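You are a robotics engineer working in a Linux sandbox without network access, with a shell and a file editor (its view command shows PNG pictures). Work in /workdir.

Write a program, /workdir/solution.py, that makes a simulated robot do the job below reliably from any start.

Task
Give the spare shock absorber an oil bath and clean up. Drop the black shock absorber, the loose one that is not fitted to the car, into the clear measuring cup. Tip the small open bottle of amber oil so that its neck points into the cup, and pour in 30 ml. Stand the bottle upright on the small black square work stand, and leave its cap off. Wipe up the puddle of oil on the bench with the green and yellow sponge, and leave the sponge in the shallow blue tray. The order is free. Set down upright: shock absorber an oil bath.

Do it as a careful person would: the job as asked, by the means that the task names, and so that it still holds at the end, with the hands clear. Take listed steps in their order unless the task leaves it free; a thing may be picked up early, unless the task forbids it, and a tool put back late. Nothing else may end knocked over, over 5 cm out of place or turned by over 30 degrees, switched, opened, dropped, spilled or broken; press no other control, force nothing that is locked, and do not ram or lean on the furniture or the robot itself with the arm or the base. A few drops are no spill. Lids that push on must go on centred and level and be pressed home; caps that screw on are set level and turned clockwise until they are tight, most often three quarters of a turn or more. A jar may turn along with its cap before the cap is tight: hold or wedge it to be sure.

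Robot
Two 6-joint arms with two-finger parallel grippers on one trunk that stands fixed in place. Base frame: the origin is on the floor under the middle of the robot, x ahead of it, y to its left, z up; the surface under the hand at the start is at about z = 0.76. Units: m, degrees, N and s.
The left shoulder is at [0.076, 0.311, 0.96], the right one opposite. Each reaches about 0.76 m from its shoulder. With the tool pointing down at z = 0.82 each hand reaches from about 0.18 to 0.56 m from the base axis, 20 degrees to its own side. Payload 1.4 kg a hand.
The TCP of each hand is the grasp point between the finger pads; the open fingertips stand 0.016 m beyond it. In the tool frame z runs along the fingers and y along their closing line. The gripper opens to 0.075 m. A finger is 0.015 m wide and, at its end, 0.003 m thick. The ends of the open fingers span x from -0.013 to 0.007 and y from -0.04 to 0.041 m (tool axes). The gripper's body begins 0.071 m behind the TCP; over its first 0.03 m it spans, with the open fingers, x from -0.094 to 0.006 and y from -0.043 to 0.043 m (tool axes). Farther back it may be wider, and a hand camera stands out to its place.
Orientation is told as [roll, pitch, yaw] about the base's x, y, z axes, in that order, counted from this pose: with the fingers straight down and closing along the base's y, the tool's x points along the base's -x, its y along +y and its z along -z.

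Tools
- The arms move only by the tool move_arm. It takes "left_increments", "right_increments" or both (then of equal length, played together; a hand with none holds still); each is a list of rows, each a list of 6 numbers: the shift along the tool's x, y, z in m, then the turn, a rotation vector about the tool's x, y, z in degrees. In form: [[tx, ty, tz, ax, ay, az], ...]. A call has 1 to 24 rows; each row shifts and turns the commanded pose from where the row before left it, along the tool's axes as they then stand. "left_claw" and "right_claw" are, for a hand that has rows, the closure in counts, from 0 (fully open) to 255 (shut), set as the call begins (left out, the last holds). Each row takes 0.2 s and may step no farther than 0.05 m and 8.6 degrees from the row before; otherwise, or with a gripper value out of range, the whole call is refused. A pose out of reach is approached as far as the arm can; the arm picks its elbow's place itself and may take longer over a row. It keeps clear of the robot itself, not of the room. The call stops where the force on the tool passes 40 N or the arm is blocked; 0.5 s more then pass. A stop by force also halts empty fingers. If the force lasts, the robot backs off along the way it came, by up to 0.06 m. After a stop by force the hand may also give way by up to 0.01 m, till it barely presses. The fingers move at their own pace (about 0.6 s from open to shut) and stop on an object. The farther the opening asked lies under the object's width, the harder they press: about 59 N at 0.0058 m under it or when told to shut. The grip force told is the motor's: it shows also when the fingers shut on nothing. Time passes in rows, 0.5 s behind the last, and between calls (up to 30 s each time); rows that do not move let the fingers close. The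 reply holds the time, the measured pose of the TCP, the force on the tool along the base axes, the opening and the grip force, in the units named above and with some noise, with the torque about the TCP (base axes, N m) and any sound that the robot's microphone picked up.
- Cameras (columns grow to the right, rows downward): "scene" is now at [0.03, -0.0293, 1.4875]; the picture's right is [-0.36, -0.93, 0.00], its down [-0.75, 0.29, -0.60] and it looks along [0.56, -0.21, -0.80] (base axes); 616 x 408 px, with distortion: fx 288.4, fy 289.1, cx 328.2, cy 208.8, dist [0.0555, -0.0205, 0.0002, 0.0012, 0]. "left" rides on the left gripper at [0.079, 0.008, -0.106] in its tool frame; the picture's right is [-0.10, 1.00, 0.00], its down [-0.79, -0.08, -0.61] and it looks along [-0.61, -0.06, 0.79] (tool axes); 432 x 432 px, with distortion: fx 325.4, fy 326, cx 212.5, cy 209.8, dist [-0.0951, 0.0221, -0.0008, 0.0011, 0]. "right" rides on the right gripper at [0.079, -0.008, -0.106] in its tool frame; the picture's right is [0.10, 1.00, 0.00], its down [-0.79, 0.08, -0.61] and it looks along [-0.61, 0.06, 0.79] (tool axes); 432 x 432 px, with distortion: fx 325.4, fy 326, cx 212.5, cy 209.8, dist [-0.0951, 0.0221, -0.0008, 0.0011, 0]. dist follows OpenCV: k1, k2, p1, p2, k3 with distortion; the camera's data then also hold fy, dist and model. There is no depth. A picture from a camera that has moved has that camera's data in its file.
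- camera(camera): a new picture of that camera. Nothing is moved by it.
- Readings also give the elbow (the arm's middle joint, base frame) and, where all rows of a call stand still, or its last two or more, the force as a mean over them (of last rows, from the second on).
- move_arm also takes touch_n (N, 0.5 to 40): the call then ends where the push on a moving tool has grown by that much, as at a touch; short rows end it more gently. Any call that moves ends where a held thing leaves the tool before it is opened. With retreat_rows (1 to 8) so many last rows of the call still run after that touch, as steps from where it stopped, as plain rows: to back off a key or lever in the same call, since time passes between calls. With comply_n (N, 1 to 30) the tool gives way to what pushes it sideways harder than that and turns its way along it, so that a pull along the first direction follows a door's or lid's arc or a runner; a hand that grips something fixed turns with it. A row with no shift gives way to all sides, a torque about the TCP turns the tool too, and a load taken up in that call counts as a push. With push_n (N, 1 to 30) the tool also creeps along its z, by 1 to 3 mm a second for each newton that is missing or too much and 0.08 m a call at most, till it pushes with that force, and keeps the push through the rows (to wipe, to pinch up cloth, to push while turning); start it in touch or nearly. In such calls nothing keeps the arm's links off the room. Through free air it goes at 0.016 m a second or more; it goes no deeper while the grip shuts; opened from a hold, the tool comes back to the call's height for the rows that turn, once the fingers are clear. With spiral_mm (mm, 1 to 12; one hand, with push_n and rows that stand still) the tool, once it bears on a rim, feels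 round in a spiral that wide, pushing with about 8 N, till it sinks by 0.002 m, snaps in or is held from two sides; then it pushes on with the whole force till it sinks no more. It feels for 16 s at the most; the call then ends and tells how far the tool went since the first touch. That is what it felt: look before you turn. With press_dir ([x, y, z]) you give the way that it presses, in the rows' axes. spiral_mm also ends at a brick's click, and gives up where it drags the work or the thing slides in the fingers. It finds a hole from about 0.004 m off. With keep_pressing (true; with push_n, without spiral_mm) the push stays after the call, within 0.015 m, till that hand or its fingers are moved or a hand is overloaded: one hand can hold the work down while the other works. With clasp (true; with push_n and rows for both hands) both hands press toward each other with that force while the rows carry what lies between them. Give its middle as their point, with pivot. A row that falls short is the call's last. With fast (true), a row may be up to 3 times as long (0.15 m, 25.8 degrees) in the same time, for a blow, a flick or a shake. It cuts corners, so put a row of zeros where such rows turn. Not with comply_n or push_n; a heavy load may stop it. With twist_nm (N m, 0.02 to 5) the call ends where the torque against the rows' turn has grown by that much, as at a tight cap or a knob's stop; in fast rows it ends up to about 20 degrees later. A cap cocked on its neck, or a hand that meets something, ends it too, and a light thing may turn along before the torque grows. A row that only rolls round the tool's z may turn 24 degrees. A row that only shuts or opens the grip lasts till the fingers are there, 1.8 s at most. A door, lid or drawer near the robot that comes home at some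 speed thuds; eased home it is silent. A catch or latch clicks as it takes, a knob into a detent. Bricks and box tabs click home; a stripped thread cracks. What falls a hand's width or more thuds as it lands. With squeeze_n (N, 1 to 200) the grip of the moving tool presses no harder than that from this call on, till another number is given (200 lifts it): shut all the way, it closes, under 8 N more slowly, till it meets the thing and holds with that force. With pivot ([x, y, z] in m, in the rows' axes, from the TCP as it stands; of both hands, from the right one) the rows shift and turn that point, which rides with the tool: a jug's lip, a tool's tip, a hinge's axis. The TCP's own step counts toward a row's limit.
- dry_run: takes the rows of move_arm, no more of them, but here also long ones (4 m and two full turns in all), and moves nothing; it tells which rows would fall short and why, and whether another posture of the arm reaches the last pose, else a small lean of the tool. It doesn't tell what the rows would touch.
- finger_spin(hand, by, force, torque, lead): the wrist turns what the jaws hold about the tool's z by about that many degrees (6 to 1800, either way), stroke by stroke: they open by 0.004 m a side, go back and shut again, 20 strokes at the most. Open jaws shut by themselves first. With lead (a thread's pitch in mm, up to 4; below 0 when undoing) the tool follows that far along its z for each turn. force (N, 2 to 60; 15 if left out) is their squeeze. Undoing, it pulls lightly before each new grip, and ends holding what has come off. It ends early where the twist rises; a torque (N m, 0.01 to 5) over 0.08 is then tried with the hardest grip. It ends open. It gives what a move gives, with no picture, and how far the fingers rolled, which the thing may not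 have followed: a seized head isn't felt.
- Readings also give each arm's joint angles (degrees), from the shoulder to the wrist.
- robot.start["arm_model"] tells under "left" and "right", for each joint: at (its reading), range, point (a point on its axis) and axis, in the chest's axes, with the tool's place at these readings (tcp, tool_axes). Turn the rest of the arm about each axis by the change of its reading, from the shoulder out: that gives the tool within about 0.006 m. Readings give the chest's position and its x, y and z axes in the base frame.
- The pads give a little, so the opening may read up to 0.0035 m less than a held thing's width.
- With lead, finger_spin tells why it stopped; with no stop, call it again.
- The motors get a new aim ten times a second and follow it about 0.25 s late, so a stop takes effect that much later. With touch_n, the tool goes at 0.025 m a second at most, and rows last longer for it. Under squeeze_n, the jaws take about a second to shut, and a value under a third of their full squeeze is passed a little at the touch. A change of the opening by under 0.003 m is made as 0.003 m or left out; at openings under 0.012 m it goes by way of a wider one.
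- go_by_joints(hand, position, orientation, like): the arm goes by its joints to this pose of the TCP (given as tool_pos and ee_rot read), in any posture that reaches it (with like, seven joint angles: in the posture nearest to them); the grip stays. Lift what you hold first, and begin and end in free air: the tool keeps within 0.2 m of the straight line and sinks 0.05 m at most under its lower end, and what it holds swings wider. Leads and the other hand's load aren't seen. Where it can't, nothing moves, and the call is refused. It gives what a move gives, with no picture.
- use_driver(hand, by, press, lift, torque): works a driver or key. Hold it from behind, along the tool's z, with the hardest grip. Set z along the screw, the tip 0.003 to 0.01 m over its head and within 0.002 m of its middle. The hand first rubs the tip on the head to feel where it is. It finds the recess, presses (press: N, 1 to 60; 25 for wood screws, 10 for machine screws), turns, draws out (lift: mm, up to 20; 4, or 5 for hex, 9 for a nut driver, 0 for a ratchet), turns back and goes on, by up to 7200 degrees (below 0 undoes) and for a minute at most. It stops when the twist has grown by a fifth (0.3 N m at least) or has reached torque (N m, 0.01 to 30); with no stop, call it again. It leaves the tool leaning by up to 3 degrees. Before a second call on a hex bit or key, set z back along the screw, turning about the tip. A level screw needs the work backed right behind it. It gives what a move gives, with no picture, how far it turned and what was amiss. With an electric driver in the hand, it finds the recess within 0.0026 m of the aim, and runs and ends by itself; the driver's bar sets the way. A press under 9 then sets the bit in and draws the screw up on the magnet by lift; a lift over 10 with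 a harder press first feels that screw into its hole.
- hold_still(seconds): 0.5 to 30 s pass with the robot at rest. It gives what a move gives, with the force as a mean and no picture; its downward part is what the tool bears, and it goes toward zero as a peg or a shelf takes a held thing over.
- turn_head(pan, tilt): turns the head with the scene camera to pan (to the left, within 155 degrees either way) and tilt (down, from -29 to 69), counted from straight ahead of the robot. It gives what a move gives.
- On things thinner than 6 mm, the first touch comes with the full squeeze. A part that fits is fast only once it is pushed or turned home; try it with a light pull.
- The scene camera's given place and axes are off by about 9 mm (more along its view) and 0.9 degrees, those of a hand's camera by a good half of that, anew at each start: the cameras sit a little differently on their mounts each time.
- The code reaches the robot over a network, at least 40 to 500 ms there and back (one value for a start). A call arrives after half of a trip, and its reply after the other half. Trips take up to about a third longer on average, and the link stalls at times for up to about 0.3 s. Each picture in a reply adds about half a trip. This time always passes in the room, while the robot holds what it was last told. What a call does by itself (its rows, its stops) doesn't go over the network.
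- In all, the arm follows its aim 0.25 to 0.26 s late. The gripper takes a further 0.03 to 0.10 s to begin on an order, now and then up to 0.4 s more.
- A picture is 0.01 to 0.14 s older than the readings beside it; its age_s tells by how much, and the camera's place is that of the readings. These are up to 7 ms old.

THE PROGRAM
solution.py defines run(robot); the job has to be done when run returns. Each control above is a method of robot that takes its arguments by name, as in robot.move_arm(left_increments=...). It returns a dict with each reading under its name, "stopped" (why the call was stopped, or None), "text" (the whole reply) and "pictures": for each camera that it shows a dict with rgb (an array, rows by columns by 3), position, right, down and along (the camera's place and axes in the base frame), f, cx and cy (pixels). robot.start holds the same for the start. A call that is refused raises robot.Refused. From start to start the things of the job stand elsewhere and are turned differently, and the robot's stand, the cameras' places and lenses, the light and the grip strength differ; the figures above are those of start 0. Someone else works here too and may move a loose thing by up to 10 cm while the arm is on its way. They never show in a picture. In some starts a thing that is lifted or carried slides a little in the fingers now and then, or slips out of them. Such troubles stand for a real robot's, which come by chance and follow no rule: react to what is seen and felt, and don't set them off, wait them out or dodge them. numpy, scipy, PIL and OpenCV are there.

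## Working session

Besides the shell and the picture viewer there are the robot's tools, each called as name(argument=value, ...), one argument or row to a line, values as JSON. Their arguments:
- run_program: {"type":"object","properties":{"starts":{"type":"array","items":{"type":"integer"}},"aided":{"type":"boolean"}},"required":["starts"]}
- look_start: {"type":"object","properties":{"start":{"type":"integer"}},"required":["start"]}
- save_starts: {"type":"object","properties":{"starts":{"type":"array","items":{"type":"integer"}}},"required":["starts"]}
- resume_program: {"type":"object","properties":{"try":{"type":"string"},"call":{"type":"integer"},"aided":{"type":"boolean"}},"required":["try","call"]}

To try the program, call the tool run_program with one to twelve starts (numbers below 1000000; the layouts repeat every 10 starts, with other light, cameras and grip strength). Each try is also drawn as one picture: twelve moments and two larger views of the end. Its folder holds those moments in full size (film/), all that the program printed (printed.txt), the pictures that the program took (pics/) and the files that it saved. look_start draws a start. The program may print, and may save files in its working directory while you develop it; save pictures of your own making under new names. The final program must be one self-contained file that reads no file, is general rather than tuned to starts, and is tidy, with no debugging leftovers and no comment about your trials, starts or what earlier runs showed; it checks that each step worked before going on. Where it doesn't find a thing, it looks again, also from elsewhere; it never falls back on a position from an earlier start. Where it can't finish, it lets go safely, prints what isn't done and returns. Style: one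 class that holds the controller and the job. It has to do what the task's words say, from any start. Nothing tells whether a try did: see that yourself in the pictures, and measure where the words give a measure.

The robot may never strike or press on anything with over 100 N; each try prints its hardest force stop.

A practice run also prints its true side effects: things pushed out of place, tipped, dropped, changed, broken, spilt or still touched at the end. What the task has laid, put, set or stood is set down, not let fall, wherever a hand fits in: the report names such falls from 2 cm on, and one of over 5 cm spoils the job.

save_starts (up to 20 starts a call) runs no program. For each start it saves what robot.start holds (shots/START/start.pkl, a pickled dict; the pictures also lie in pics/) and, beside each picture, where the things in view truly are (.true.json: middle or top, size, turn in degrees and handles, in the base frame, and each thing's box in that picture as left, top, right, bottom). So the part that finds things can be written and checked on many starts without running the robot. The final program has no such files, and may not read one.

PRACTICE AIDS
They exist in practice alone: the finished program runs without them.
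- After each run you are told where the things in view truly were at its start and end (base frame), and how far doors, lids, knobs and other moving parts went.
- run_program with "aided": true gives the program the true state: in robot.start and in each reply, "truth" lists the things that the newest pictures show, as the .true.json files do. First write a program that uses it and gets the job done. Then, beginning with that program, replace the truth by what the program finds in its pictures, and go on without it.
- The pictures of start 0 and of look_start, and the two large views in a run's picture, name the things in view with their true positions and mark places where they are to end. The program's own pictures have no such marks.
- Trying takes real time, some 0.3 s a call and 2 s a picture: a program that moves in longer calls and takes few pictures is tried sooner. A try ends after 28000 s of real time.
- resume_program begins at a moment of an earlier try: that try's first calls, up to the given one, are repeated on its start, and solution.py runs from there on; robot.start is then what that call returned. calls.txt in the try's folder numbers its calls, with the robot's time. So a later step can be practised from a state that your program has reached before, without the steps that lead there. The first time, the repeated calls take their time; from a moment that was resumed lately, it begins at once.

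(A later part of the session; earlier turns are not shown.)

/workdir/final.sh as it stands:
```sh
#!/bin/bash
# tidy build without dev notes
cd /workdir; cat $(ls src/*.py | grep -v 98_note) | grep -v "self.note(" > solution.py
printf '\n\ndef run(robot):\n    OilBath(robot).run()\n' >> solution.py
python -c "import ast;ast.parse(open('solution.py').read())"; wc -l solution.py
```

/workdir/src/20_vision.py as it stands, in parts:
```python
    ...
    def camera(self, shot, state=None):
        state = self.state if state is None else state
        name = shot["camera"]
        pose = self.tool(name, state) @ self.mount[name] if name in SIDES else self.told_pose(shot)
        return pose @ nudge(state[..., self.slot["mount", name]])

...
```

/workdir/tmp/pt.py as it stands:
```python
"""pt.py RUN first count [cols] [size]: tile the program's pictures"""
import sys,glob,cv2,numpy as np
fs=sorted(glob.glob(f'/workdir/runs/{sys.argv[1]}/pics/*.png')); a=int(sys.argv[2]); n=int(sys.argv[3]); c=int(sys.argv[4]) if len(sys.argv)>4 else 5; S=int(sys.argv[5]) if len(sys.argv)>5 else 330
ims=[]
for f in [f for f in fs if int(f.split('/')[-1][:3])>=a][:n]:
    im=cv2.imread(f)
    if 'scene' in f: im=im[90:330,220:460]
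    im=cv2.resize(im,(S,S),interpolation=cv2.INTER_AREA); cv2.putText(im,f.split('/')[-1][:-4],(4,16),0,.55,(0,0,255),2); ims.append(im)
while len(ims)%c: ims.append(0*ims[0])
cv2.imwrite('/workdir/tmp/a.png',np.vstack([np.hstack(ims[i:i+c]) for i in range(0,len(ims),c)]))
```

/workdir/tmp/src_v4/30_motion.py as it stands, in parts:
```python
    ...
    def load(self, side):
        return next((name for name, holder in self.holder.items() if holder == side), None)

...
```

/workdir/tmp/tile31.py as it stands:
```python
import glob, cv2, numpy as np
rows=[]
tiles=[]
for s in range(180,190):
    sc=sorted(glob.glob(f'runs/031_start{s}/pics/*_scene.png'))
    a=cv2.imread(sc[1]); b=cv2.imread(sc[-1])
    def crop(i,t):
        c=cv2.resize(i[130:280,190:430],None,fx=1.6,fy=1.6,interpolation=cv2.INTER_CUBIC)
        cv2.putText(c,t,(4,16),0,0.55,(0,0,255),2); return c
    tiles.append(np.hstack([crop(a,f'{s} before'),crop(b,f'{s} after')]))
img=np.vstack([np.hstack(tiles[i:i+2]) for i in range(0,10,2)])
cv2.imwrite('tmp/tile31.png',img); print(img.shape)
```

```bash
cd /workdir && grep -A8 "FAKE" runs/036_start*/out.txt | grep -E "glimpse|TROUBLE" | cut -c1-120; ./final.sh; cp solution.py tmp/final_v5.py; rm -rf tmp/src_v5; cp -r src tmp/src_v5; awk 'length>120{print FILENAME": "FNR": "length}' solution.py; python -m pyflakes solution.py 2>&1 | head; python - <<'EOF'
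import ast,re
s=open('/workdir/solution.py').read(); t=ast.parse(s)
names=[n.name for n in ast.walk(t) if isinstance(n,ast.FunctionDef)]+[x.id for n in t.body if isinstance(n,ast.Assign) for tg in n.targets for x in ast.walk(tg) if isinstance(x,ast.Name)]
print('unused:',[n for n in names if len(re.findall(r'\b'+n+r'\b',s))<2])
print(re.findall(r'.*(?:truth|open\(|pickle|note|trial|start \d|debug).*',s))
print([l for l in s.splitlines() if 'print(' in l])
EOF
sed -n 120,271p src/40_plan.py
```

```text
runs/036_start191/out.txt-  glimpse stand 0.0136
runs/036_start191/out.txt-  TROUBLE RuntimeError('the stand is not where it was expected')
runs/036_start195/out.txt-  glimpse stand 0.0654
runs/036_start195/out.txt-  TROUBLE RuntimeError('the stand is not where it was expected')
runs/036_start196/out.txt-  glimpse stand 0.2436
runs/036_start196/out.txt-  TROUBLE RuntimeError('the stand is not where it was expected')
1476 solution.py
python3.13: No module named pyflakes
unused: ['__init__']
[]
['            print(f"{action.__name__}: {trouble}")', '        print(f"The cup was last measured at {self.poured:.1f} ml of oil.")', '                print(f"Not done: {amiss}.")']
        balls = self.balls(self.opening("left"), "bottle")
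        lowest = (apply(poses, balls[:, :3])[..., 2] - balls[:, 3]).min(-1) - BENCH
        lift = np.maximum(0.010 + 0.008 * ramp(tilts, 95, 75) - self.room(poses, balls),
                          0.03 + 0.05 * ramp(tilts, 60, READY) - lowest)
        return along(Z, lift) @ poses, lift

    def plan_pour(self):
        """Which way to tip the bottle, and from where the right hand's camera watches the cup."""
        cup = self.spot("cup")
        azimuth, spin = grid(np.arange(-180, 180, 15), np.arange(-60, 61, 15))
        poses, lift = self.pouring(azimuth[:, None], spin[:, None], np.array([READY, 55, 70, 85, 100, DEEPEST]))
        pour_cost = self.strain("left", poses).max(1) + 400 * lift[:, 2:].mean(1)
        pours = np.argsort(pour_cost)[:20]
        pourer, radii = self.bulk("left", self.inverse("left", poses[pours]))

        bearing, distance, slope = grid(np.arange(10, 141, 10), np.arange(.26, .47, .04), [16, 22, 28])
        sights = shift(cup + Z * 0.02) @ about(Z, bearing) @ about(Y, slope)
        watches = (shift(place(sights @ along(X, -distance))) @ hand(bearing, 68 - slope)
                   @ shift(-place(self.mount["right"])))
        rays = np.stack(grid(np.arange(-.16, .07, .02), [-.02, 0, .02], [0], [.004]), -1)
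        backdrop = np.stack(grid(np.arange(.03, .17, .02), [-.035, 0, .035], [0]), -1)
        behind = apply(shift(cup) @ about(Z, bearing), backdrop)
        overview = self.shots["scene"]
        tinted = self.sample(self.material(overview, "bath"), self.pixels(overview, None, behind), 0).mean(-1)
        watch_cost = (self.strain("right", watches, self.balls(OPEN)) + 30 * distance + 0.25 * slope + 25 * tinted
                      + 8 * ramp(self.room(sights, rays[rays[:, 0] > 0], ["cup", "shock"]), 0, -.02)
                      + 30 * ramp(self.room(sights, rays[rays[:, 0] < 0], ["cup"]), .02, 0))
        views = np.argsort(watch_cost)[:90]

        ways = np.linspace(self.joints("right"), self.inverse("right", watches[views]), 12, axis=1)
        apart = np.minimum(self.spacing((pourer[:, :1], radii), self.bulk("right", ways[:, 6:])),
                           self.spacing((pourer, radii), self.bulk("right", ways[:, -1:])))
        sight = self.spacing((pourer[:, 2:], radii), (apply(sights[views], rays[1::3, :3]), np.zeros(1)))
        cost = (pour_cost[pours, None] + watch_cost[views] + 30 * ramp(sight, .03, .01)
                + 25 * ramp(apart, .11, .05) + NEVER * (apart < .05))
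        i, j = self.cheapest(cost, "pour")
        self.note("pour plan", azimuth[pours[i]], spin[pours[i]], lift[pours[i]], bearing[views[j]], distance[views[j]], slope[views[j]], apart[i, j], sight[i, j], cost[i, j])
        return azimuth[pours[i]], spin[pours[i]], watches[views[j]]

    def from_above(self, name, grasps, cost):
        """The cheapest of these grasps, either way round, after two poses to look from on the way there."""
        side, pose = ARM[name], self.pose(name)
        grasps, cost = np.r_[grasps, about(Z, 180.0) @ grasps], np.r_[cost, cost]
        ways = self.eased(side, pose @ grasps[:, None] @ along(Z, [-0.11, -0.05, 0]))
        ways[:, 2] = pose @ grasps
        skip = [name, self.support.get(name)]
        cost = cost + self.strain(side, ways, self.balls(GRIPS[name][2]), skip, tight=True).max(1)
        return np.linalg.inv(pose) @ ways[self.cheapest(cost, f"take the {name}")]

    @staticmethod
    def pinch(lean, side=0.0, skew=0.0):
        """The tool's pose in the frame of the lying shock when the fingertips take it near its far end."""
        lowest = 0.006 * np.abs(np.sin(np.radians(lean))) + 0.012 * np.abs(np.sin(np.radians(side)))
        return along(Z, 0.002 + lowest) @ along(X, 0.016) @ hand(skew, lean, side) @ along(Z, -0.016)

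    def plan_shock(self):
        """The shock is taken with the fingers slanted back, so that tipping the hand forward hangs it upright.

        Where room is short the fingers come down askew, and turn it as they shut.
        """
        lean, side, skew = grid(np.arange(SLANT, 36, 5), np.arange(-20, 21, 10), np.arange(-30, 31, 15))
        cost = np.where(lean > SLANT + 5, 6 + 0.1 * np.abs(lean), 0.3 * (lean - SLANT))
        return self.from_above("shock", self.pinch(lean, side, skew), cost + 0.4 * np.abs(side) + 0.7 * np.abs(skew))

    def rest_options(self, grasp):
        """Poses of the held shock on bare bench in which it can be taken with slanted fingers, and their costs."""
        apart = length(BENCH_MAP - place(self.origin["shock"]))
        bare = (self.on_bench(self.shots["scene"], "bench") > 0.5) | (apart < 0.045)
        free = (ndimage.distance_transform_edt(np.pad(bare, 1))[1:-1, 1:-1] * 0.003 > 0.05) & (apart < 0.15)
        spots = BENCH_MAP[::6, ::6][free[::6, ::6]]
        rests = (shift(spots)[:, None] @ about(Z, np.arange(-180, 180, 15))).reshape(-1, 4, 4)
        laying, taking = (self.strain("left", rests @ pose, self.balls(OPEN), ["shock"])
                          + self.strain("left", rests @ pose @ along(Z, -0.06))
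                          for pose in (grasp, np.array([about(Z, 0.0), about(Z, 180.0)])[:, None] @ self.pinch(SLANT)))
        near = np.min([self.aside(name, place(rests)) for name in self.standing([])], 0)
        moved = np.linalg.inv(self.origin["shock"]) @ rests
        return rests, (laying + taking.min(0) + 20 * ramp(near, 0.08, 0.04) + NEVER * (near < 0.04)
                       + 20 * length(place(moved)) + 0.01 * length(rotvec(moved)))

    def bath_options(self, grasp):
        """Pairs of tool poses that stand the held shock in the cup, and their costs.

        Its foot goes down through the middle, well clear of the rim; then it is set near the far wall.
        """
        azimuth, tilt, top = grid(np.arange(-120, 121, 15), [12, 16, 22, 28, 36], [0.011, 0.008, 0.005])
        foot = top - 0.0385 * np.sin(np.radians(tilt))
        poses = (shift(self.spot("cup") + Z * (CUP_FLOOR + 0.008)) @ about(Z, azimuth[:, None])
                 @ along(X, np.c_[np.minimum(foot, 0), foot]) @ about(Y, tilt[:, None] - 90)
                 @ shift([0.0225, 0, -0.008]) @ grasp)
        balls = self.balls(0.022)
        lowest = (apply(poses[:, 1], balls[:, :3])[..., 2] - balls[:, 3]).min(-1) - BENCH
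        room = self.room(poses[:, 1], balls, self.standing(["cup"]), 0.0045, 12, hollow="cup")
        lift = np.maximum(np.maximum(0.003 - room, 0.022 - lowest), 0)
        poses = along(Z, lift[:, None] + (0.022, 0)) @ poses
        cost = (self.strain("left", poses, balls, ["shock", "cup"]).sum(1) + 700 * (lift + 0.011 - top) + 0.6 * tilt
                + 6 * ramp(lowest + lift, 0.035, 0.022)
                + 0.02 * np.abs(azimuth - heading(self.spot("cup") - self.shoulder["left"])))
        return poses, cost

    def plan_sponge(self):
        lean, side = grid(np.arange(-10, 41, 10), np.arange(-15, 16, 5))
        grasps = along(Z, 0.016) @ hand(0, lean, side) @ along(Z, -0.014)
        target = self.spot("sponge") if self.puddle is None else self.puddle.mean(0)
        wipes = shift(target) @ about(Z, np.arange(-90, 136, 15)) @ along(Y, [[-0.04], [0.04]])
        cost = (self.tray_options(grasps[:, None, None])[1].min(1) + 0.5 * np.abs(side) + 0.15 * np.abs(lean - 15)
                + np.sort(self.strain("right", wipes @ grasps[:, None, None]).max(1))[:, 2])
        return self.from_above("sponge", grasps, cost)

    def tray_options(self, grasp):
        """Runs of tool poses that put the held sponge into the tray, and their costs.

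        It hovers with one corner low, dips that corner in, slides it up to the walls and lies down.
        """
        flip, sign, roll, pitch = (a[:, None] for a in grid([0, 180], [-1, 1], [0, 5, 10, 15], [0, 5, 10]))
        poses = (self.pose("tray") @ about(Z, flip) @ along(Z, TRAY_FLOOR + np.array([.022, .004, 0, 0]))
                 @ along(X, np.array([.008, .008, -.003, -.003]) - .045)
                 @ along(Y, sign * (np.array([.005, .005, -.002, 0]) - .030))
                 @ about(Y, -np.maximum(pitch, [13, 13, 13, 0])) @ about(X, sign * np.maximum(roll, [14, 14, 4, 0]))
                 @ along(X, .045) @ along(Y, sign * .030) @ grasp)
        cost = self.strain("right", poses[..., ::3, :, :], self.balls(OPEN), ["tray", "sponge"]).max(-1)
        return poses, cost + (0.7 * roll + pitch).ravel()

    def plan_press(self):
        """Tool poses that touch the sponge's higher end and sink into it, drawing it off the tray's rim."""
        tray, lengthwise = self.pose("tray"), self.pose("sponge")[:3, 0]
        high = np.sign(tray[:3, 0] @ lengthwise * lengthwise[2])
        yaw, lean, side = grid(np.arange(-180, 180, 15), np.arange(-30, 51, 5), np.arange(-20, 21, 5))
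        tips = tray @ shift([(0.031 * high, 0, 0.052), (0.021 * high, 0, 0.024)])
        poses = tips @ hand(yaw, lean, side)[:, None] @ along(Z, -0.016)
        cost = self.strain("right", poses, self.balls(PRESS_OPENING), ["tray", "sponge"]).max(1)
        return poses[self.cheapest(cost + 0.1 * np.abs(lean) + 0.6 * np.abs(side)
                                   + 20 * np.sin(np.radians(yaw)) ** 2, "press the sponge in")]

    def plan_stroke(self, puddle):
        """Tool poses along a stroke of the held sponge that begins beside the puddle and covers most of it."""
        yaw, way, offset, before, beyond = grid(np.arange(-180, 180, 15), [-1, 1], np.arange(-.02, .03, .01),
                                                np.arange(.025, .07, .01), np.arange(0, .05, .01))
        local = apply(about(Z, -yaw), puddle)
        middle = (local.max(1) + local.min(1)) / 2 + np.outer(offset, X)
        local = local - middle[:, None]
        missed = ((np.abs(local[..., 0]) > 0.038) | (way[:, None] * local[..., 1] > beyond[:, None] + 0.01)).mean(1)
        across = way[:, None] * np.linspace(-before, beyond, 6, axis=1)
        run = (about(Z, yaw) @ shift(middle))[:, None] @ along(Y, across)
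        gap = np.min([self.aside(name, apply(run, SOLE)).min((1, 2)) for name in self.standing([])], 0)
        poses = run @ self.grasp_of("sponge")
        roll = self.inverse("right", poses[:, 3])[:, 5]
        cost = (self.strain("right", poses, self.balls(self.opening("right"))).max(1) + 0.01 * np.abs(roll)
                + 15 * ramp(gap, .035, .015) ** 2 + 150 * missed + NEVER * ((missed > 0.3) | (gap < 0.015))
                + 250 * (0.065 - before) + 100 * (0.04 - beyond) + 150 * np.abs(offset))
        self.note("stroke", *(a[np.argmin(cost)] for a in (yaw, way, offset, before, beyond, missed, gap, cost)))
        return poses[self.cheapest(cost, "wipe")]
```

run_program(
  starts=[200,201,202,203,204,205,206,207,208,209],
  aided=false,
)

```text
start 200: the program ran to its end; ended at 366 s after 189 calls; force stops 1, the hardest at 40 N; side effects: none; picture: runs/037_start200/film.png
truly, at the start (base frame, m): shock absorber middle [0.368, 0.114, 0.768], turned 28.0 degrees; measuring cup middle [0.504, 0.145, 0.79], turned 62.0 degrees; shock oil bottle middle [0.584, -0.058, 0.814], turned -125.0 degrees; car work stand top [0.62, 0.1, 0.81], turned 180.0 degrees; sponge middle [0.422, -0.133, 0.776]; parts tray middle [0.564, -0.188, 0.77], turned 76.0 degrees; car work stand middle [0.62, 0.1, 0.785], turned -90.0 degrees
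truly, at the end (base frame, m): shock absorber middle [0.518, 0.141, 0.794], turned -167.0 degrees; measuring cup middle [0.508, 0.144, 0.79], turned 62.0 degrees; shock oil bottle middle [0.624, 0.099, 0.864], turned -79.0 degrees; car work stand top [0.62, 0.1, 0.81], turned 180.0 degrees; sponge middle [0.567, -0.197, 0.78]; parts tray middle [0.565, -0.196, 0.77], turned 77.0 degrees
truly, parts that move: front left car wheel turns from 0 (shut) to 360 (open) degrees: -0 at the start, -0 to -0 on the way, -0 at the end; left steering hub turns from -18 (shut) to 18 (open) degrees: -0 at the start, -0 to -0 on the way, -0 at the end; front suspension arm turns from 0 (shut) to 6 (open) degrees: -0 at the start, -0 to -0 on the way, -0 at the end; front suspension arm turns from 0 (shut) to 6 (open) degrees: -0 at the start, -0 to -0 on the way, -0 at the end; front right car wheel turns from 0 (shut) to 360 (open) degrees: -0 at the start, -0 to -0 on the way, -0 at the end; charger mode dial turns from 0 (shut) to 120 (open) degrees: 0 at the start, 0 to 0 on the way, 0 at the end; kitchen scale tare button slides from 0 (shut) to 2 (open) mm: -0 at the start, -0 to -0 on the way, -0 at the end; charger start key slides from 0 (shut) to 2 (open) mm: -0 at the start, -0 to -0 on the way, -0 at the end
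bathe_shock: the left arm was stopped: stopped in row 7 (left hand): the force on the tool passed its limit at 40 N (the readings are from after the stop); the commanded pose is now the measured one
bathe_shock: the shock slipped from the fingers
The cup was last measured at 31.6 ml of oil.

start 201: the program ran to its end; ended at 281 s after 178 calls; force stops 0; side effects: none; picture: runs/037_start201/film.png
truly, at the start (base frame, m): shock absorber middle [0.545, 0.268, 0.768], turned -149.0 degrees; measuring cup middle [0.442, 0.188, 0.79], turned 85.0 degrees; shock oil bottle middle [0.62, 0.008, 0.814], turned 174.0 degrees; car work stand top [0.67, 0.15, 0.81], turned -180.0 degrees; sponge middle [0.434, -0.069, 0.776]; parts tray middle [0.593, -0.101, 0.77], turned -51.0 degrees; solder reel middle [0.715, -0.456, 0.772], turned -90.0 degrees; battery pack middle [0.705, -0.12, 0.771], turned -94.0 degrees; electric motor middle [0.805, -0.27, 0.787], turned -90.0 degrees; electric motor middle [0.805, -0.33, 0.787], turned -90.0 degrees; battery pack middle [0.775, -0.11, 0.771], turned -87.0 degrees
truly, at the end (base frame, m): shock absorber middle [0.455, 0.185, 0.793], turned -175.0 degrees; measuring cup middle [0.446, 0.188, 0.79], turned 87.0 degrees; shock oil bottle middle [0.671, 0.147, 0.864], turned -179.0 degrees; car work stand top [0.67, 0.15, 0.81], turned -180.0 degrees; sponge middle [0.583, -0.096, 0.78]; parts tray middle [0.582, -0.098, 0.77], turned -50.0 degrees
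truly, parts that move: front left car wheel turns from 0 (shut) to 360 (open) degrees: -0 at the start, -0 to -0 on the way, -0 at the end; front suspension arm turns from 0 (shut) to 6 (open) degrees: -0 at the start, -0 to -0 on the way, -0 at the end; front suspension arm turns from 0 (shut) to 6 (open) degrees: -0 at the start, -0 to -0 on the way, -0 at the end; front right car wheel turns from 0 (shut) to 360 (open) degrees: -0 at the start, -0 to -0 on the way, -0 at the end; right steering hub turns from -18 (shut) to 18 (open) degrees: -0 at the start, -0 to -0 on the way, -0 at the end; left steering hub turns from -18 (shut) to 18 (open) degrees: -0 at the start, -0 to -0 on the way, -0 at the end; charger mode dial turns from 0 (shut) to 120 (open) degrees: 0 at the start, 0 to 0 on the way, 0 at the end; motor shaft turns from 0 (shut) to 360 (open) degrees: 0 at the start, 0 to 0 on the way, 0 at the end
The cup was last measured at 30.1 ml of oil.

start 202: the program ran to its end; ended at 294 s after 166 calls; force stops 0; side effects: none; picture: runs/037_start202/film.png
truly, at the start (base frame, m): shock absorber middle [0.506, 0.197, 0.768], turned -7.0 degrees; measuring cup middle [0.558, 0.275, 0.79], turned 0.0 degrees; shock oil bottle middle [0.575, -0.028, 0.814], turned 178.0 degrees; car work stand top [0.67, 0.1, 0.81], turned 180.0 degrees; sponge middle [0.421, -0.134, 0.776]; parts tray middle [0.549, -0.167, 0.77], turned -51.0 degrees; motor wire middle [0.701, -0.412, 0.762], turned -80.0 degrees; battery pack middle [0.705, -0.17, 0.771], turned -94.0 degrees; motor wire middle [0.736, -0.412, 0.762], turned -90.0 degrees; battery pack middle [0.775, -0.16, 0.771], turned -87.0 degrees; electric motor middle [0.805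, -0.32, 0.787], turned -90.0 degrees; electric motor middle [0.805, -0.38, 0.787], turned -90.0 degrees; oil bottle cap middle [0.71, -0.02, 0.768], turned -90.0 degrees
truly, at the end (base frame, m): shock absorber middle [0.572, 0.276, 0.794], turned -158.0 degrees; measuring cup middle [0.56, 0.276, 0.79], turned -1.0 degrees; shock oil bottle middle [0.667, 0.098, 0.864], turned -156.0 degrees; car work stand top [0.67, 0.1, 0.81], turned 180.0 degrees; sponge middle [0.546, -0.16, 0.78]; parts tray middle [0.545, -0.161, 0.77], turned -52.0 degrees
truly, parts that move: front left car wheel turns from 0 (shut) to 360 (open) degrees: -0 at the start, -0 to -0 on the way, -0 at the end; front suspension arm turns from 0 (shut) to 6 (open) degrees: -0 at the start, -0 to -0 on the way, -0 at the end; front suspension arm turns from 0 (shut) to 6 (open) degrees: -0 at the start, -0 to -0 on the way, -0 at the end; front right car wheel turns from 0 (shut) to 360 (open) degrees: -0 at the start, -0 to -0 on the way, -0 at the end; right steering hub turns from -18 (shut) to 18 (open) degrees: -0 at the start, -0 to -0 on the way, -0 at the end; kitchen scale tare button slides from 0 (shut) to 2 (open) mm: -0 at the start, -0 to -0 on the way, -0 at the end; left steering hub turns from -18 (shut) to 18 (open) degrees: -0 at the start, -0 to -0 on the way, -0 at the end; charger mode dial turns from 0 (shut) to 120 (open) degrees: 0 at the start, 0 to 0 on the way, 0 at the end
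The cup was last measured at 29.1 ml of oil.

start 203: the program ran to its end; ended at 254 s after 159 calls; force stops 0; side effects: none; picture: runs/037_start203/film.png
truly, at the start (base frame, m): shock absorber middle [0.381, 0.145, 0.768], turned 108.0 degrees; measuring cup middle [0.497, 0.216, 0.79], turned -168.0 degrees; shock oil bottle middle [0.521, 0.111, 0.814], turned -24.0 degrees; car work stand top [0.62, 0.1, 0.81], turned 180.0 degrees; sponge middle [0.428, -0.181, 0.776]; parts tray middle [0.555, -0.15, 0.77], turned -167.0 degrees; car work stand middle [0.62, 0.1, 0.785], turned -90.0 degrees
truly, at the end (base frame, m): shock absorber middle [0.509, 0.216, 0.793], turned -2.0 degrees; measuring cup middle [0.498, 0.217, 0.79], turned -167.0 degrees; shock oil bottle middle [0.619, 0.102, 0.864], turned -65.0 degrees; car work stand top [0.62, 0.1, 0.81], turned 180.0 degrees; sponge middle [0.452, -0.162, 0.78]; parts tray middle [0.452, -0.162, 0.77], turned -168.0 degrees
truly, parts that move: front left car wheel turns from 0 (shut) to 360 (open) degrees: -0 at the start, -0 to -0 on the way, -0 at the end; front suspension arm turns from 0 (shut) to 6 (open) degrees: -0 at the start, -0 to -0 on the way, -0 at the end; left steering hub turns from -18 (shut) to 18 (open) degrees: -0 at the start, -0 to -0 on the way, -0 at the end; front suspension arm turns from 0 (shut) to 6 (open) degrees: -0 at the start, -0 to -0 on the way, -0 at the end; right steering hub turns from -18 (shut) to 18 (open) degrees: -0 at the start, -0 to -0 on the way, -0 at the end; front right car wheel turns from 0 (shut) to 360 (open) degrees: -0 at the start, -0 to -0 on the way, -0 at the end; kitchen scale tare button slides from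 0 (shut) to 2 (open) mm: -0 at the start, -0 to -0 on the way, -0 at the end; charger mode dial turns from 0 (shut) to 120 (open) degrees: 0 at the start, 0 to 0 on the way, 0 at the end
The cup was last measured at 29.9 ml of oil.

start 204: the program ran to its end; ended at 322 s after 174 calls; force stops 0; side effects: none; picture: runs/037_start204/film.png
truly, at the start (base frame, m): shock absorber middle [0.467, 0.166, 0.768], turned 20.0 degrees; measuring cup middle [0.585, 0.138, 0.79], turned -154.0 degrees; shock oil bottle middle [0.64, -0.057, 0.814], turned -15.0 degrees; car work stand top [0.72, 0.05, 0.81], turned 180.0 degrees; sponge middle [0.466, -0.14, 0.776]; parts tray middle [0.621, -0.187, 0.77], turned 110.0 degrees; battery pack middle [0.755, -0.22, 0.771], turned -94.0 degrees; oil bottle cap middle [0.76, -0.07, 0.768], turned -90.0 degrees
truly, at the end (base frame, m): shock absorber middle [0.595, 0.135, 0.793], turned -177.0 degrees; measuring cup middle [0.587, 0.138, 0.79], turned -154.0 degrees; shock oil bottle middle [0.708, 0.055, 0.864], turned 15.0 degrees; car work stand top [0.72, 0.05, 0.81], turned 180.0 degrees; sponge middle [0.621, -0.195, 0.78]; parts tray middle [0.619, -0.196, 0.77], turned 112.0 degrees
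truly, parts that move: front left car wheel turns from 0 (shut) to 360 (open) degrees: -0 at the start, -0 to -0 on the way, -0 at the end; front suspension arm turns from 0 (shut) to 6 (open) degrees: -0 at the start, -0 to -0 on the way, -0 at the end; front suspension arm turns from 0 (shut) to 6 (open) degrees: -0 at the start, -0 to -0 on the way, -0 at the end; right steering hub turns from -18 (shut) to 18 (open) degrees: -0 at the start, -0 to -0 on the way, -0 at the end; front right car wheel turns from 0 (shut) to 360 (open) degrees: -0 at the start, -0 to -0 on the way, -0 at the end; left steering hub turns from -18 (shut) to 18 (open) degrees: -0 at the start, -0 to -0 on the way, -0 at the end; charger mode dial turns from 0 (shut) to 120 (open) degrees: 0 at the start, 0 to 0 on the way, 0 at the end; motor shaft turns from 0 (shut) to 360 (open) degrees: 0 at the start, 0 to 0 on the way, 0 at the end
The cup was last measured at 30.6 ml of oil.

start 205: the program ran to its end; ended at 239 s after 146 calls; force stops 0; side effects: none; picture: runs/037_start205/film.png
truly, at the start (base frame, m): shock absorber middle [0.473, 0.273, 0.768], turned -126.0 degrees; measuring cup middle [0.614, 0.314, 0.79], turned 127.0 degrees; shock oil bottle middle [0.655, 0.027, 0.814], turned -92.0 degrees; car work stand top [0.72, 0.15, 0.81], turned 180.0 degrees; sponge middle [0.547, -0.027, 0.776]; parts tray middle [0.632, -0.148, 0.77], turned 164.0 degrees; solder reel middle [0.765, -0.456, 0.772], turned -90.0 degrees; battery pack middle [0.755, -0.12, 0.771], turned -94.0 degrees
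truly, at the end (base frame, m): shock absorber middle [0.626, 0.314, 0.794], turned 21.0 degrees; measuring cup middle [0.615, 0.314, 0.79], turned 127.0 degrees; shock oil bottle middle [0.719, 0.151, 0.864], turned -80.0 degrees; car work stand top [0.72, 0.15, 0.81], turned 180.0 degrees; sponge middle [0.633, -0.138, 0.78]; parts tray middle [0.632, -0.14, 0.77], turned 162.0 degrees
truly, parts that move: front left car wheel turns from 0 (shut) to 360 (open) degrees: -0 at the start, -0 to -0 on the way, -0 at the end; front suspension arm turns from 0 (shut) to 6 (open) degrees: -0 at the start, -0 to -0 on the way, -0 at the end; front suspension arm turns from 0 (shut) to 6 (open) degrees: -0 at the start, -0 to -0 on the way, -0 at the end; front right car wheel turns from 0 (shut) to 360 (open) degrees: -0 at the start, -0 to -0 on the way, -0 at the end; right steering hub turns from -18 (shut) to 18 (open) degrees: -0 at the start, -0 to -0 on the way, -0 at the end; left steering hub turns from -18 (shut) to 18 (open) degrees: -0 at the start, -0 to -0 on the way, -0 at the end; charger mode dial turns from 0 (shut) to 120 (open) degrees: 0 at the start, 0 to 0 on the way, 0 at the end; front suspension arm turns from 0 (shut) to 6 (open) degrees: -0 at the start, -0 to -0 on the way, -0 at the end
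The cup was last measured at 29.4 ml of oil.

start 206: the program ran to its end; ended at 286 s after 170 calls; force stops 0; side effects: none; picture: runs/037_start206/film.png
truly, at the start (base frame, m): shock absorber middle [0.466, 0.08, 0.768], turned -9.0 degrees; measuring cup middle [0.569, 0.163, 0.79], turned 62.0 degrees; shock oil bottle middle [0.652, -0.041, 0.814], turned 143.0 degrees; car work stand top [0.72, 0.05, 0.81], turned 180.0 degrees; sponge middle [0.482, -0.202, 0.776]; parts tray middle [0.653, -0.199, 0.77], turned 38.0 degrees
truly, at the end (base frame, m): shock absorber middle [0.581, 0.159, 0.794], turned -166.0 degrees; measuring cup middle [0.571, 0.162, 0.79], turned 62.0 degrees; shock oil bottle middle [0.717, 0.051, 0.864], turned 162.0 degrees; car work stand top [0.72, 0.05, 0.81], turned -180.0 degrees; sponge middle [0.648, -0.205, 0.78]; parts tray middle [0.647, -0.204, 0.77], turned 40.0 degrees
truly, parts that move: front left car wheel turns from 0 (shut) to 360 (open) degrees: -0 at the start, -0 to -0 on the way, -0 at the end; front suspension arm turns from 0 (shut) to 6 (open) degrees: -0 at the start, -0 to -0 on the way, -0 at the end; front suspension arm turns from 0 (shut) to 6 (open) degrees: -0 at the start, -0 to -0 on the way, -0 at the end; front right car wheel turns from 0 (shut) to 360 (open) degrees: -0 at the start, -0 to -0 on the way, -0 at the end; right steering hub turns from -18 (shut) to 18 (open) degrees: -0 at the start, -0 to -0 on the way, -0 at the end; kitchen scale tare button slides from 0 (shut) to 2 (open) mm: -0 at the start, -0 to -0 on the way, -0 at the end; left steering hub turns from -18 (shut) to 18 (open) degrees: -0 at the start, -0 to -0 on the way,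 -0 at the end; charger mode dial turns from 0 (shut) to 120 (open) degrees: 0 at the start, 0 to 0 on the way, 0 at the end
The cup was last measured at 30.0 ml of oil.

start 207: the program ran to its end; ended at 240 s after 143 calls; force stops 0; side effects: none; picture: runs/037_start207/film.png
truly, at the start (base frame, m): shock absorber middle [0.379, 0.201, 0.768], turned 53.0 degrees; measuring cup middle [0.49, 0.159, 0.79], turned -122.0 degrees; shock oil bottle middle [0.508, -0.114, 0.814], turned -109.0 degrees; car work stand top [0.62, 0.1, 0.81], turned 180.0 degrees; sponge middle [0.389, -0.087, 0.776]; parts tray middle [0.458, -0.22, 0.77], turned -108.0 degrees; car work stand middle [0.62, 0.1, 0.785], turned -90.0 degrees
truly, at the end (base frame, m): shock absorber middle [0.504, 0.156, 0.794], turned -167.0 degrees; measuring cup middle [0.493, 0.159, 0.79], turned -127.0 degrees; shock oil bottle middle [0.617, 0.098, 0.864], turned -57.0 degrees; car work stand top [0.62, 0.1, 0.81], turned 180.0 degrees; sponge middle [0.456, -0.228, 0.78]; parts tray middle [0.455, -0.228, 0.77], turned -108.0 degrees
truly, parts that move: front left car wheel turns from 0 (shut) to 360 (open) degrees: -0 at the start, -0 to -0 on the way, -0 at the end; front suspension arm turns from 0 (shut) to 6 (open) degrees: -0 at the start, -0 to -0 on the way, -0 at the end; front suspension arm turns from 0 (shut) to 6 (open) degrees: -0 at the start, -0 to -0 on the way, -0 at the end; front right car wheel turns from 0 (shut) to 360 (open) degrees: -0 at the start, -0 to -0 on the way, -0 at the end; kitchen scale tare button slides from 0 (shut) to 2 (open) mm: -0 at the start, -0 to -0 on the way, -0 at the end; left steering hub turns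 from -18 (shut) to 18 (open) degrees: -0 at the start, -0 to -0 on the way, -0 at the end; charger mode dial turns from 0 (shut) to 120 (open) degrees: 0 at the start, 0 to 0 on the way, 0 at the end; motor shaft turns from 0 (shut) to 360 (open) degrees: 0 at the start, 0 to 0 on the way, 0 at the end
The cup was last measured at 29.1 ml of oil.

start 208: the program ran to its end; ended at 308 s after 150 calls; force stops 0; side effects: none; picture: runs/037_start208/film.png
truly, at the start (base frame, m): shock absorber middle [0.387, 0.299, 0.768], turned -100.0 degrees; measuring cup middle [0.494, 0.248, 0.79], turned -74.0 degrees; shock oil bottle middle [0.565, 0.025, 0.814], turned -147.0 degrees; car work stand top [0.62, 0.15, 0.81], turned 180.0 degrees; sponge middle [0.436, -0.04, 0.776]; parts tray middle [0.52, -0.2, 0.77], turned -157.0 degrees; motor wire middle [0.651, -0.362, 0.762], turned -80.0 degrees; motor wire middle [0.686, -0.362, 0.762], turned -90.0 degrees; battery pack middle [0.655, -0.12, 0.771], turned -94.0 degrees; electric motor middle [0.755, -0.33, 0.787], turned -90.0 degrees; electric motor middle [0.755, -0.27, 0.787], turned -90.0 degrees; battery pack middle [0.725, -0.11, 0.771], turned -87.0 degrees; car work stand middle [0.62, 0.15, 0.785], turned -90.0 degrees; soldering iron middle [0.75, -0.488, 0.794], turned -90.0 degrees; white-rimmed spare wheel middle [0.66, -0.63, 0.774], turned -90.0 degrees; oil bottle cap middle [0.66, 0.03, 0.768], turned -90.0 degrees
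truly, at the end (base frame, m): shock absorber middle [0.505, 0.248, 0.793], turned 21.0 degrees; measuring cup middle [0.494, 0.248, 0.79], turned -74.0 degrees; shock oil bottle middle [0.621, 0.148, 0.864], turned -121.0 degrees; car work stand top [0.62, 0.15, 0.81], turned 180.0 degrees; sponge middle [0.518, -0.2, 0.78]; parts tray middle [0.517, -0.2, 0.77], turned -158.0 degrees
truly, parts that move: front left car wheel turns from 0 (shut) to 360 (open) degrees: -0 at the start, -0 to -0 on the way, -0 at the end; left steering hub turns from -18 (shut) to 18 (open) degrees: -0 at the start, -0 to -0 on the way, -0 at the end; front suspension arm turns from 0 (shut) to 6 (open) degrees: -0 at the start, -0 to -0 on the way, -0 at the end; front suspension arm turns from 0 (shut) to 6 (open) degrees: -0 at the start, -0 to -0 on the way, -0 at the end; right steering hub turns from -18 (shut) to 18 (open) degrees: -0 at the start, -0 to -0 on the way, -0 at the end; front right car wheel turns from 0 (shut) to 360 (open) degrees: -0 at the start, -0 to -0 on the way, -0 at the end; kitchen scale tare button slides from 0 (shut) to 2 (open) mm: -0 at the start, -0 to -0 on the way, -0 at the end; charger mode dial turns from 0 (shut) to 120 (open) degrees: 0 at the start, 0 to 0 on the way, 0 at the end
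The cup was last measured at 30.9 ml of oil.

start 209: the program ran to its end; ended at 333 s after 187 calls; force stops 0; side effects: none; picture: runs/037_start209/film.png
truly, at the start (base frame, m): shock absorber middle [0.436, 0.103, 0.768], turned -36.0 degrees; measuring cup middle [0.537, 0.173, 0.79], turned 72.0 degrees; shock oil bottle middle [0.635, -0.054, 0.814], turned -162.0 degrees; car work stand top [0.67, 0.05, 0.81], turned 180.0 degrees; sponge middle [0.426, -0.165, 0.776]; parts tray middle [0.592, -0.305, 0.77], turned 67.0 degrees
truly, at the end (base frame, m): shock absorber middle [0.551, 0.167, 0.793], turned -173.0 degrees; measuring cup middle [0.542, 0.17, 0.79], turned 71.0 degrees; shock oil bottle middle [0.67, 0.05, 0.864], turned 176.0 degrees; car work stand top [0.67, 0.05, 0.81], turned 180.0 degrees; sponge middle [0.587, -0.313, 0.78]; parts tray middle [0.587, -0.314, 0.77], turned 68.0 degrees
truly, parts that move: front left car wheel turns from 0 (shut) to 360 (open) degrees: -0 at the start, -0 to -0 on the way, -0 at the end; front suspension arm turns from 0 (shut) to 6 (open) degrees: -0 at the start, -0 to -0 on the way, -0 at the end; front suspension arm turns from 0 (shut) to 6 (open) degrees: -0 at the start, -0 to -0 on the way, -0 at the end; front right car wheel turns from 0 (shut) to 360 (open) degrees: -0 at the start, -0 to -0 on the way, -0 at the end; right steering hub turns from -18 (shut) to 18 (open) degrees: -0 at the start, -0 to -0 on the way, -0 at the end; left steering hub turns from -18 (shut) to 18 (open) degrees: -0 at the start, -0 to -0 on the way, -0 at the end; charger mode dial turns from 0 (shut) to 120 (open) degrees: 0 at the start, 0 to 0 on the way, 0 at the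 end; front suspension arm turns from 0 (shut) to 6 (open) degrees: -0 at the start, -0 to -0 on the way, -0 at the end
The cup was last measured at 30.7 ml of oil.
```

```bash
cd /workdir; sed -e 's/range(180,190)/range(200,210)/; s/031_/037_/; s/tile31.png/tile37.png/' tmp/tile31.py > tmp/tile37.py; python tmp/tile37.py; grep -n "" runs/037_start200/calls.txt | sed -n 105,190p | cut -c1-150; ls runs/037_start200/pics | tail -32 | tr '\n' ' '
```

```text
(1200, 1536, 3)
105:105 207.4 s move_arm
106:106 207.8 s camera
107:107 208.5 s camera
108:108 210.7 s move_arm
109:109 211.1 s camera
110:110 215.7 s move_arm
111:111 220.2 s move_arm
112:112 223.5 s move_arm
113:113 223.9 s camera
114:114 226.8 s move_arm
115:115 228.1 s move_arm
116:116 229.3 s move_arm
117:117 230.6 s move_arm
118:118 231.0 s camera
119:119 233.1 s move_arm
120:120 234.3 s move_arm
121:121 235.6 s move_arm
122:122 236.9 s move_arm
123:123 238.8 s move_arm
124:124 240.1 s move_arm
125:125 242.3 s move_arm
126:126 242.7 s camera
127:127 245.2 s move_arm
128:128 249.9 s move_arm
129:129 251.2 s turn_head
130:130 251.6 s camera
131:131 257.7 s move_arm
132:132 259.4 s move_arm
133:133 259.7 s camera
134:134 261.4 s move_arm
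135:135 264.1 s move_arm
136:136 264.4 s camera
137:137 267.0 s move_arm
138:138 268.3 s move_arm
139:139 270.4 s move_arm
140:140 276.1 s move_arm
141:141 277.8 s move_arm
142:142 279.1 s turn_head
143:143 279.5 s camera
144:144 283.8 s move_arm
145:145 284.1 s camera
146:146 285.8 s move_arm
147:147 288.2 s move_arm
148:148 288.6 s camera
149:149 291.2 s move_arm
150:150 292.5 s move_arm
151:151 295.2 s move_arm
152:152 297.4 s move_arm
153:153 298.9 s move_arm
154:154 300.9 s move_arm
155:155 304.9 s move_arm
156:156 306.2 s turn_head
157:157 306.6 s camera
158:158 312.6 s move_arm
159:159 314.3 s move_arm
160:160 314.7 s camera
161:161 316.3 s move_arm
162:162 318.8 s move_arm
163:163 319.2 s camera
164:164 321.8 s move_arm
165:165 323.1 s move_arm
166:166 324.3 s move_arm
167:167 325.6 s move_arm
168:168 328.3 s move_arm
169:169 330.4 s move_arm
170:170 330.8 s camera
171:171 336.9 s move_arm
172:172 338.4 s move_arm
173:173 338.8 s camera
174:174 340.9 s move_arm
175:175 341.3 s camera
176:176 344.0 s move_arm
177:177 344.4 s camera
178:178 345.9 s move_arm
179:179 347.2 s move_arm
180:180 349.1 s move_arm
181:181 350.2 s move_arm
182:182 352.7 s move_arm
183:183 354.1 s move_arm
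184:184 357.4 s move_arm
185:185 357.8 s camera
186:186 360.2 s move_arm
187:187 364.1 s move_arm
188:188 365.5 s turn_head
189:189 365.8 s camera
154_left.json 154_left.png 158_scene.json 158_scene.png 161_left.json 161_left.png 164_left.json 164_left.png 172_scene.json 172_scene.png 174_left.json 174_left.png 177_left.json 177_left.png 187_scene.json 187_scene.png 190_left.json 190_left.png 193_left.json 193_left.png 201_left.json 201_left.png 204_left.json 204_left.png 207_left.json 207_left.png 209_left.json 209_left.png 217_left.json 217_left.png 222_scene.json 222_scene.png 
```

View /workdir/tmp/tile37.png

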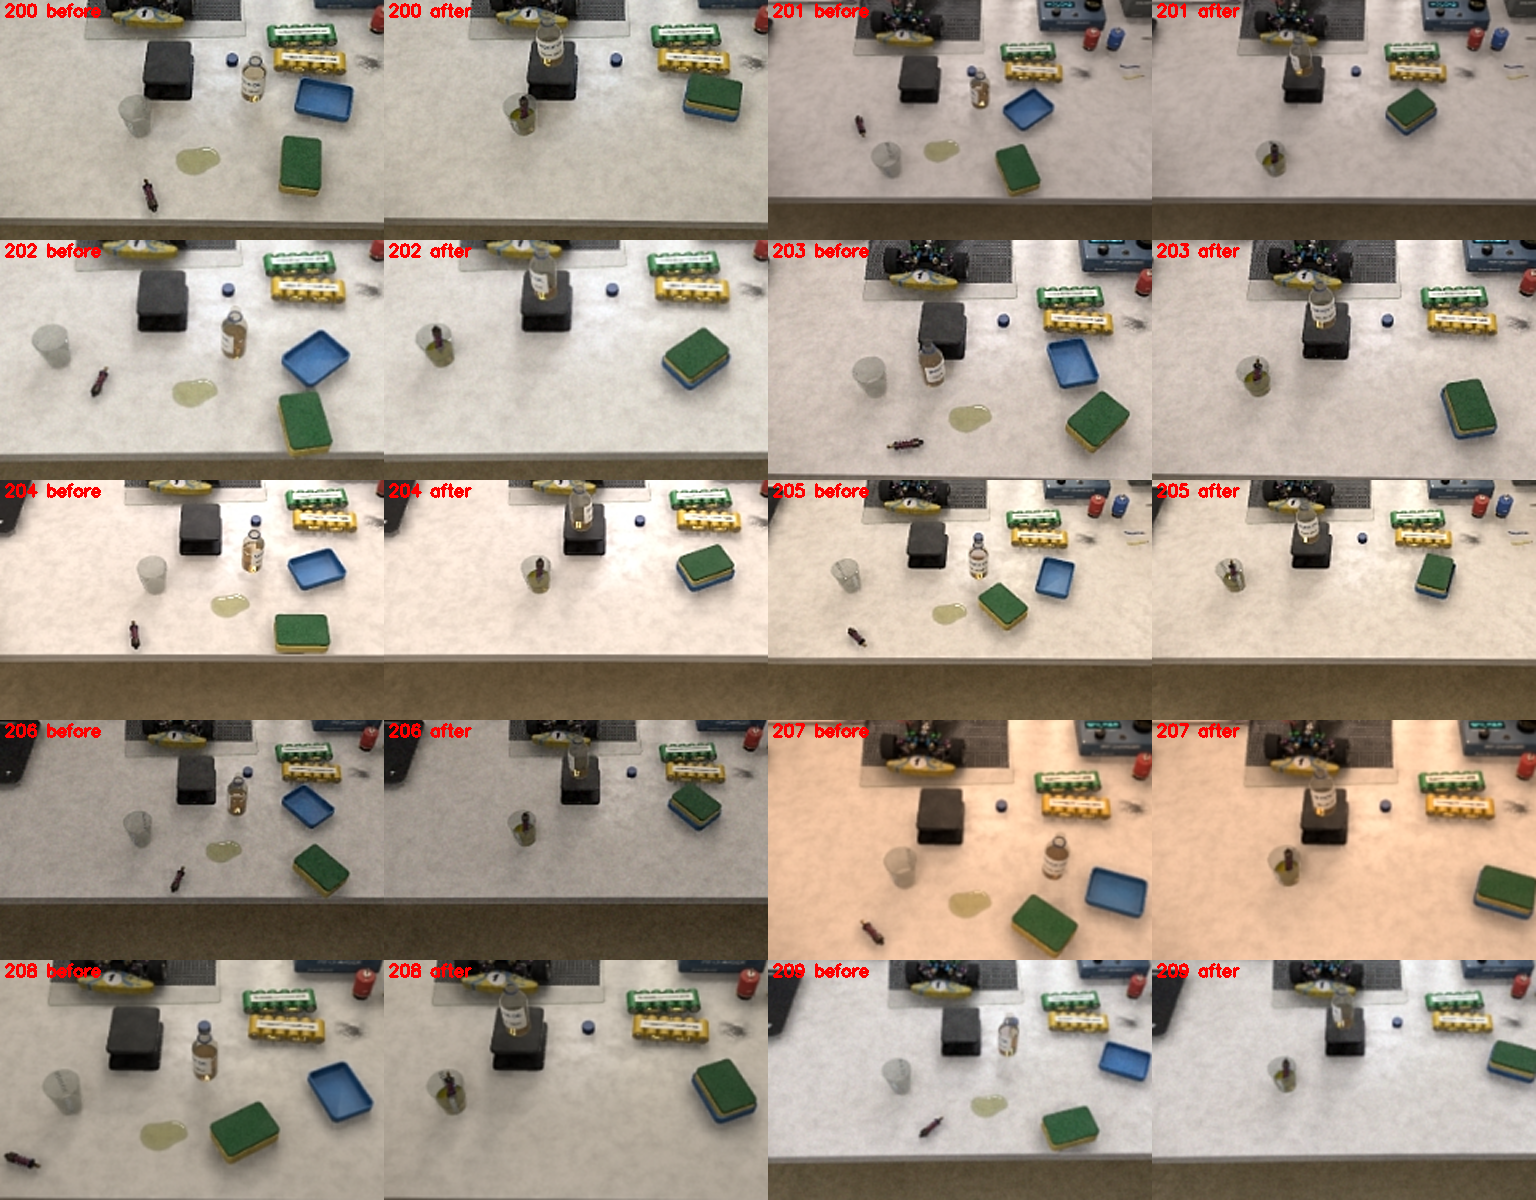

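```bash
cd /workdir && python tmp/pt.py 037_start200 158 12 4 380; python - <<'EOF'
import json,numpy as np
for n in (161,164,174,177,190,193):
    d=json.load(open(f'/workdir/runs/037_start200/pics/{n}_left.json')); print(n,np.round(d['position'],3),np.round(d['along'],2),np.round(d['right'],2))
EOF
```

```text
161 [0.339 0.09  1.007] [-0.21  0.   -0.98] [ 0.32 -0.95 -0.07]
164 [0.355 0.101 0.952] [-0.21  0.01 -0.98] [ 0.27 -0.96 -0.07]
174 [0.269 0.079 0.976] [ 0.71  0.22 -0.67] [-0.25  0.97  0.05]
177 [0.278 0.087 0.915] [ 0.71  0.22 -0.67] [-0.25  0.97  0.05]
190 [0.345 0.049 1.008] [-0.27  0.16 -0.95] [ 0.27 -0.93 -0.23]
193 [0.362 0.066 0.953] [-0.27  0.16 -0.95] [ 0.27 -0.94 -0.23]
```

View /workdir/tmp/a.png

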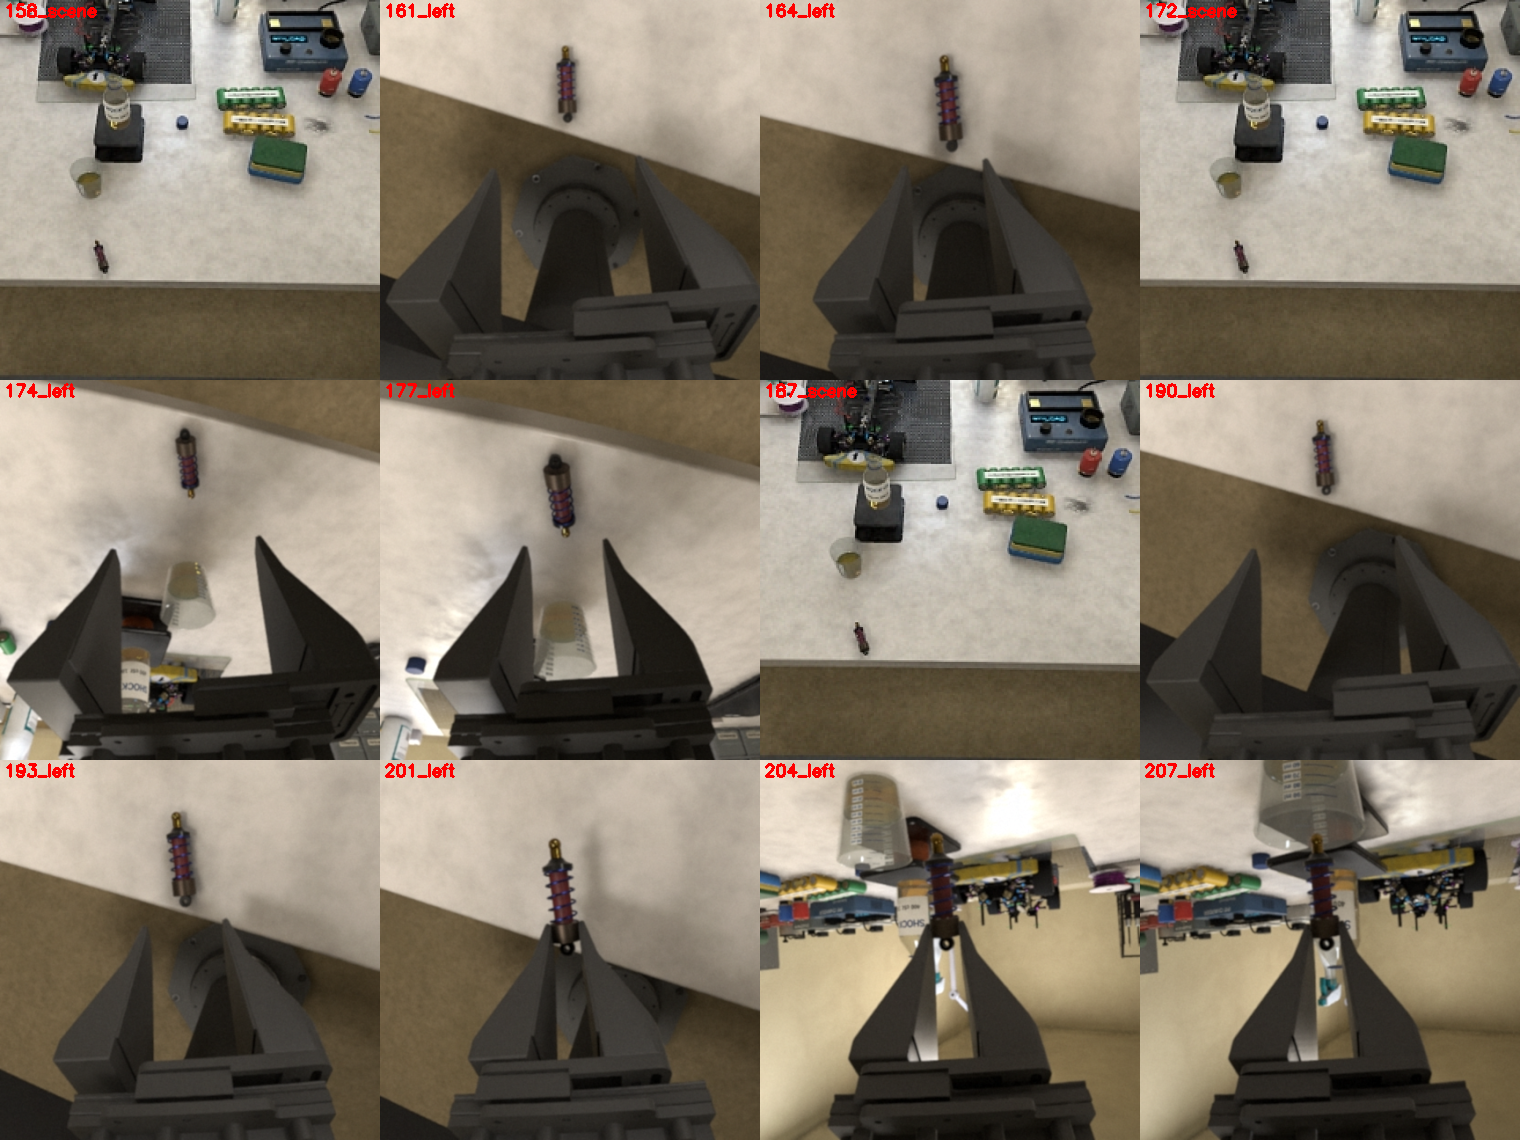

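```bash
cd /workdir && cat > solution.py <<'EOF'
def run(robot):
    r=robot.start
    print(r['text'][:1500])
    for t in r.get('truth',[]) or []:
        if 'shock a' in t['name']: print(t)
    r=robot.camera(camera='left'); r=robot.camera(camera='scene')
    r=robot.hold_still(seconds=1); print(r['text'][:600])
EOF
ls runs/037_start200/film
```

```text
00_0s.png
01_24s.png
02_52s.png
03_74s.png
04_96s.png
05_116s.png
06_138s.png
07_179s.png
08_228s.png
09_267s.png
10_323s.png
11_366s.png
```

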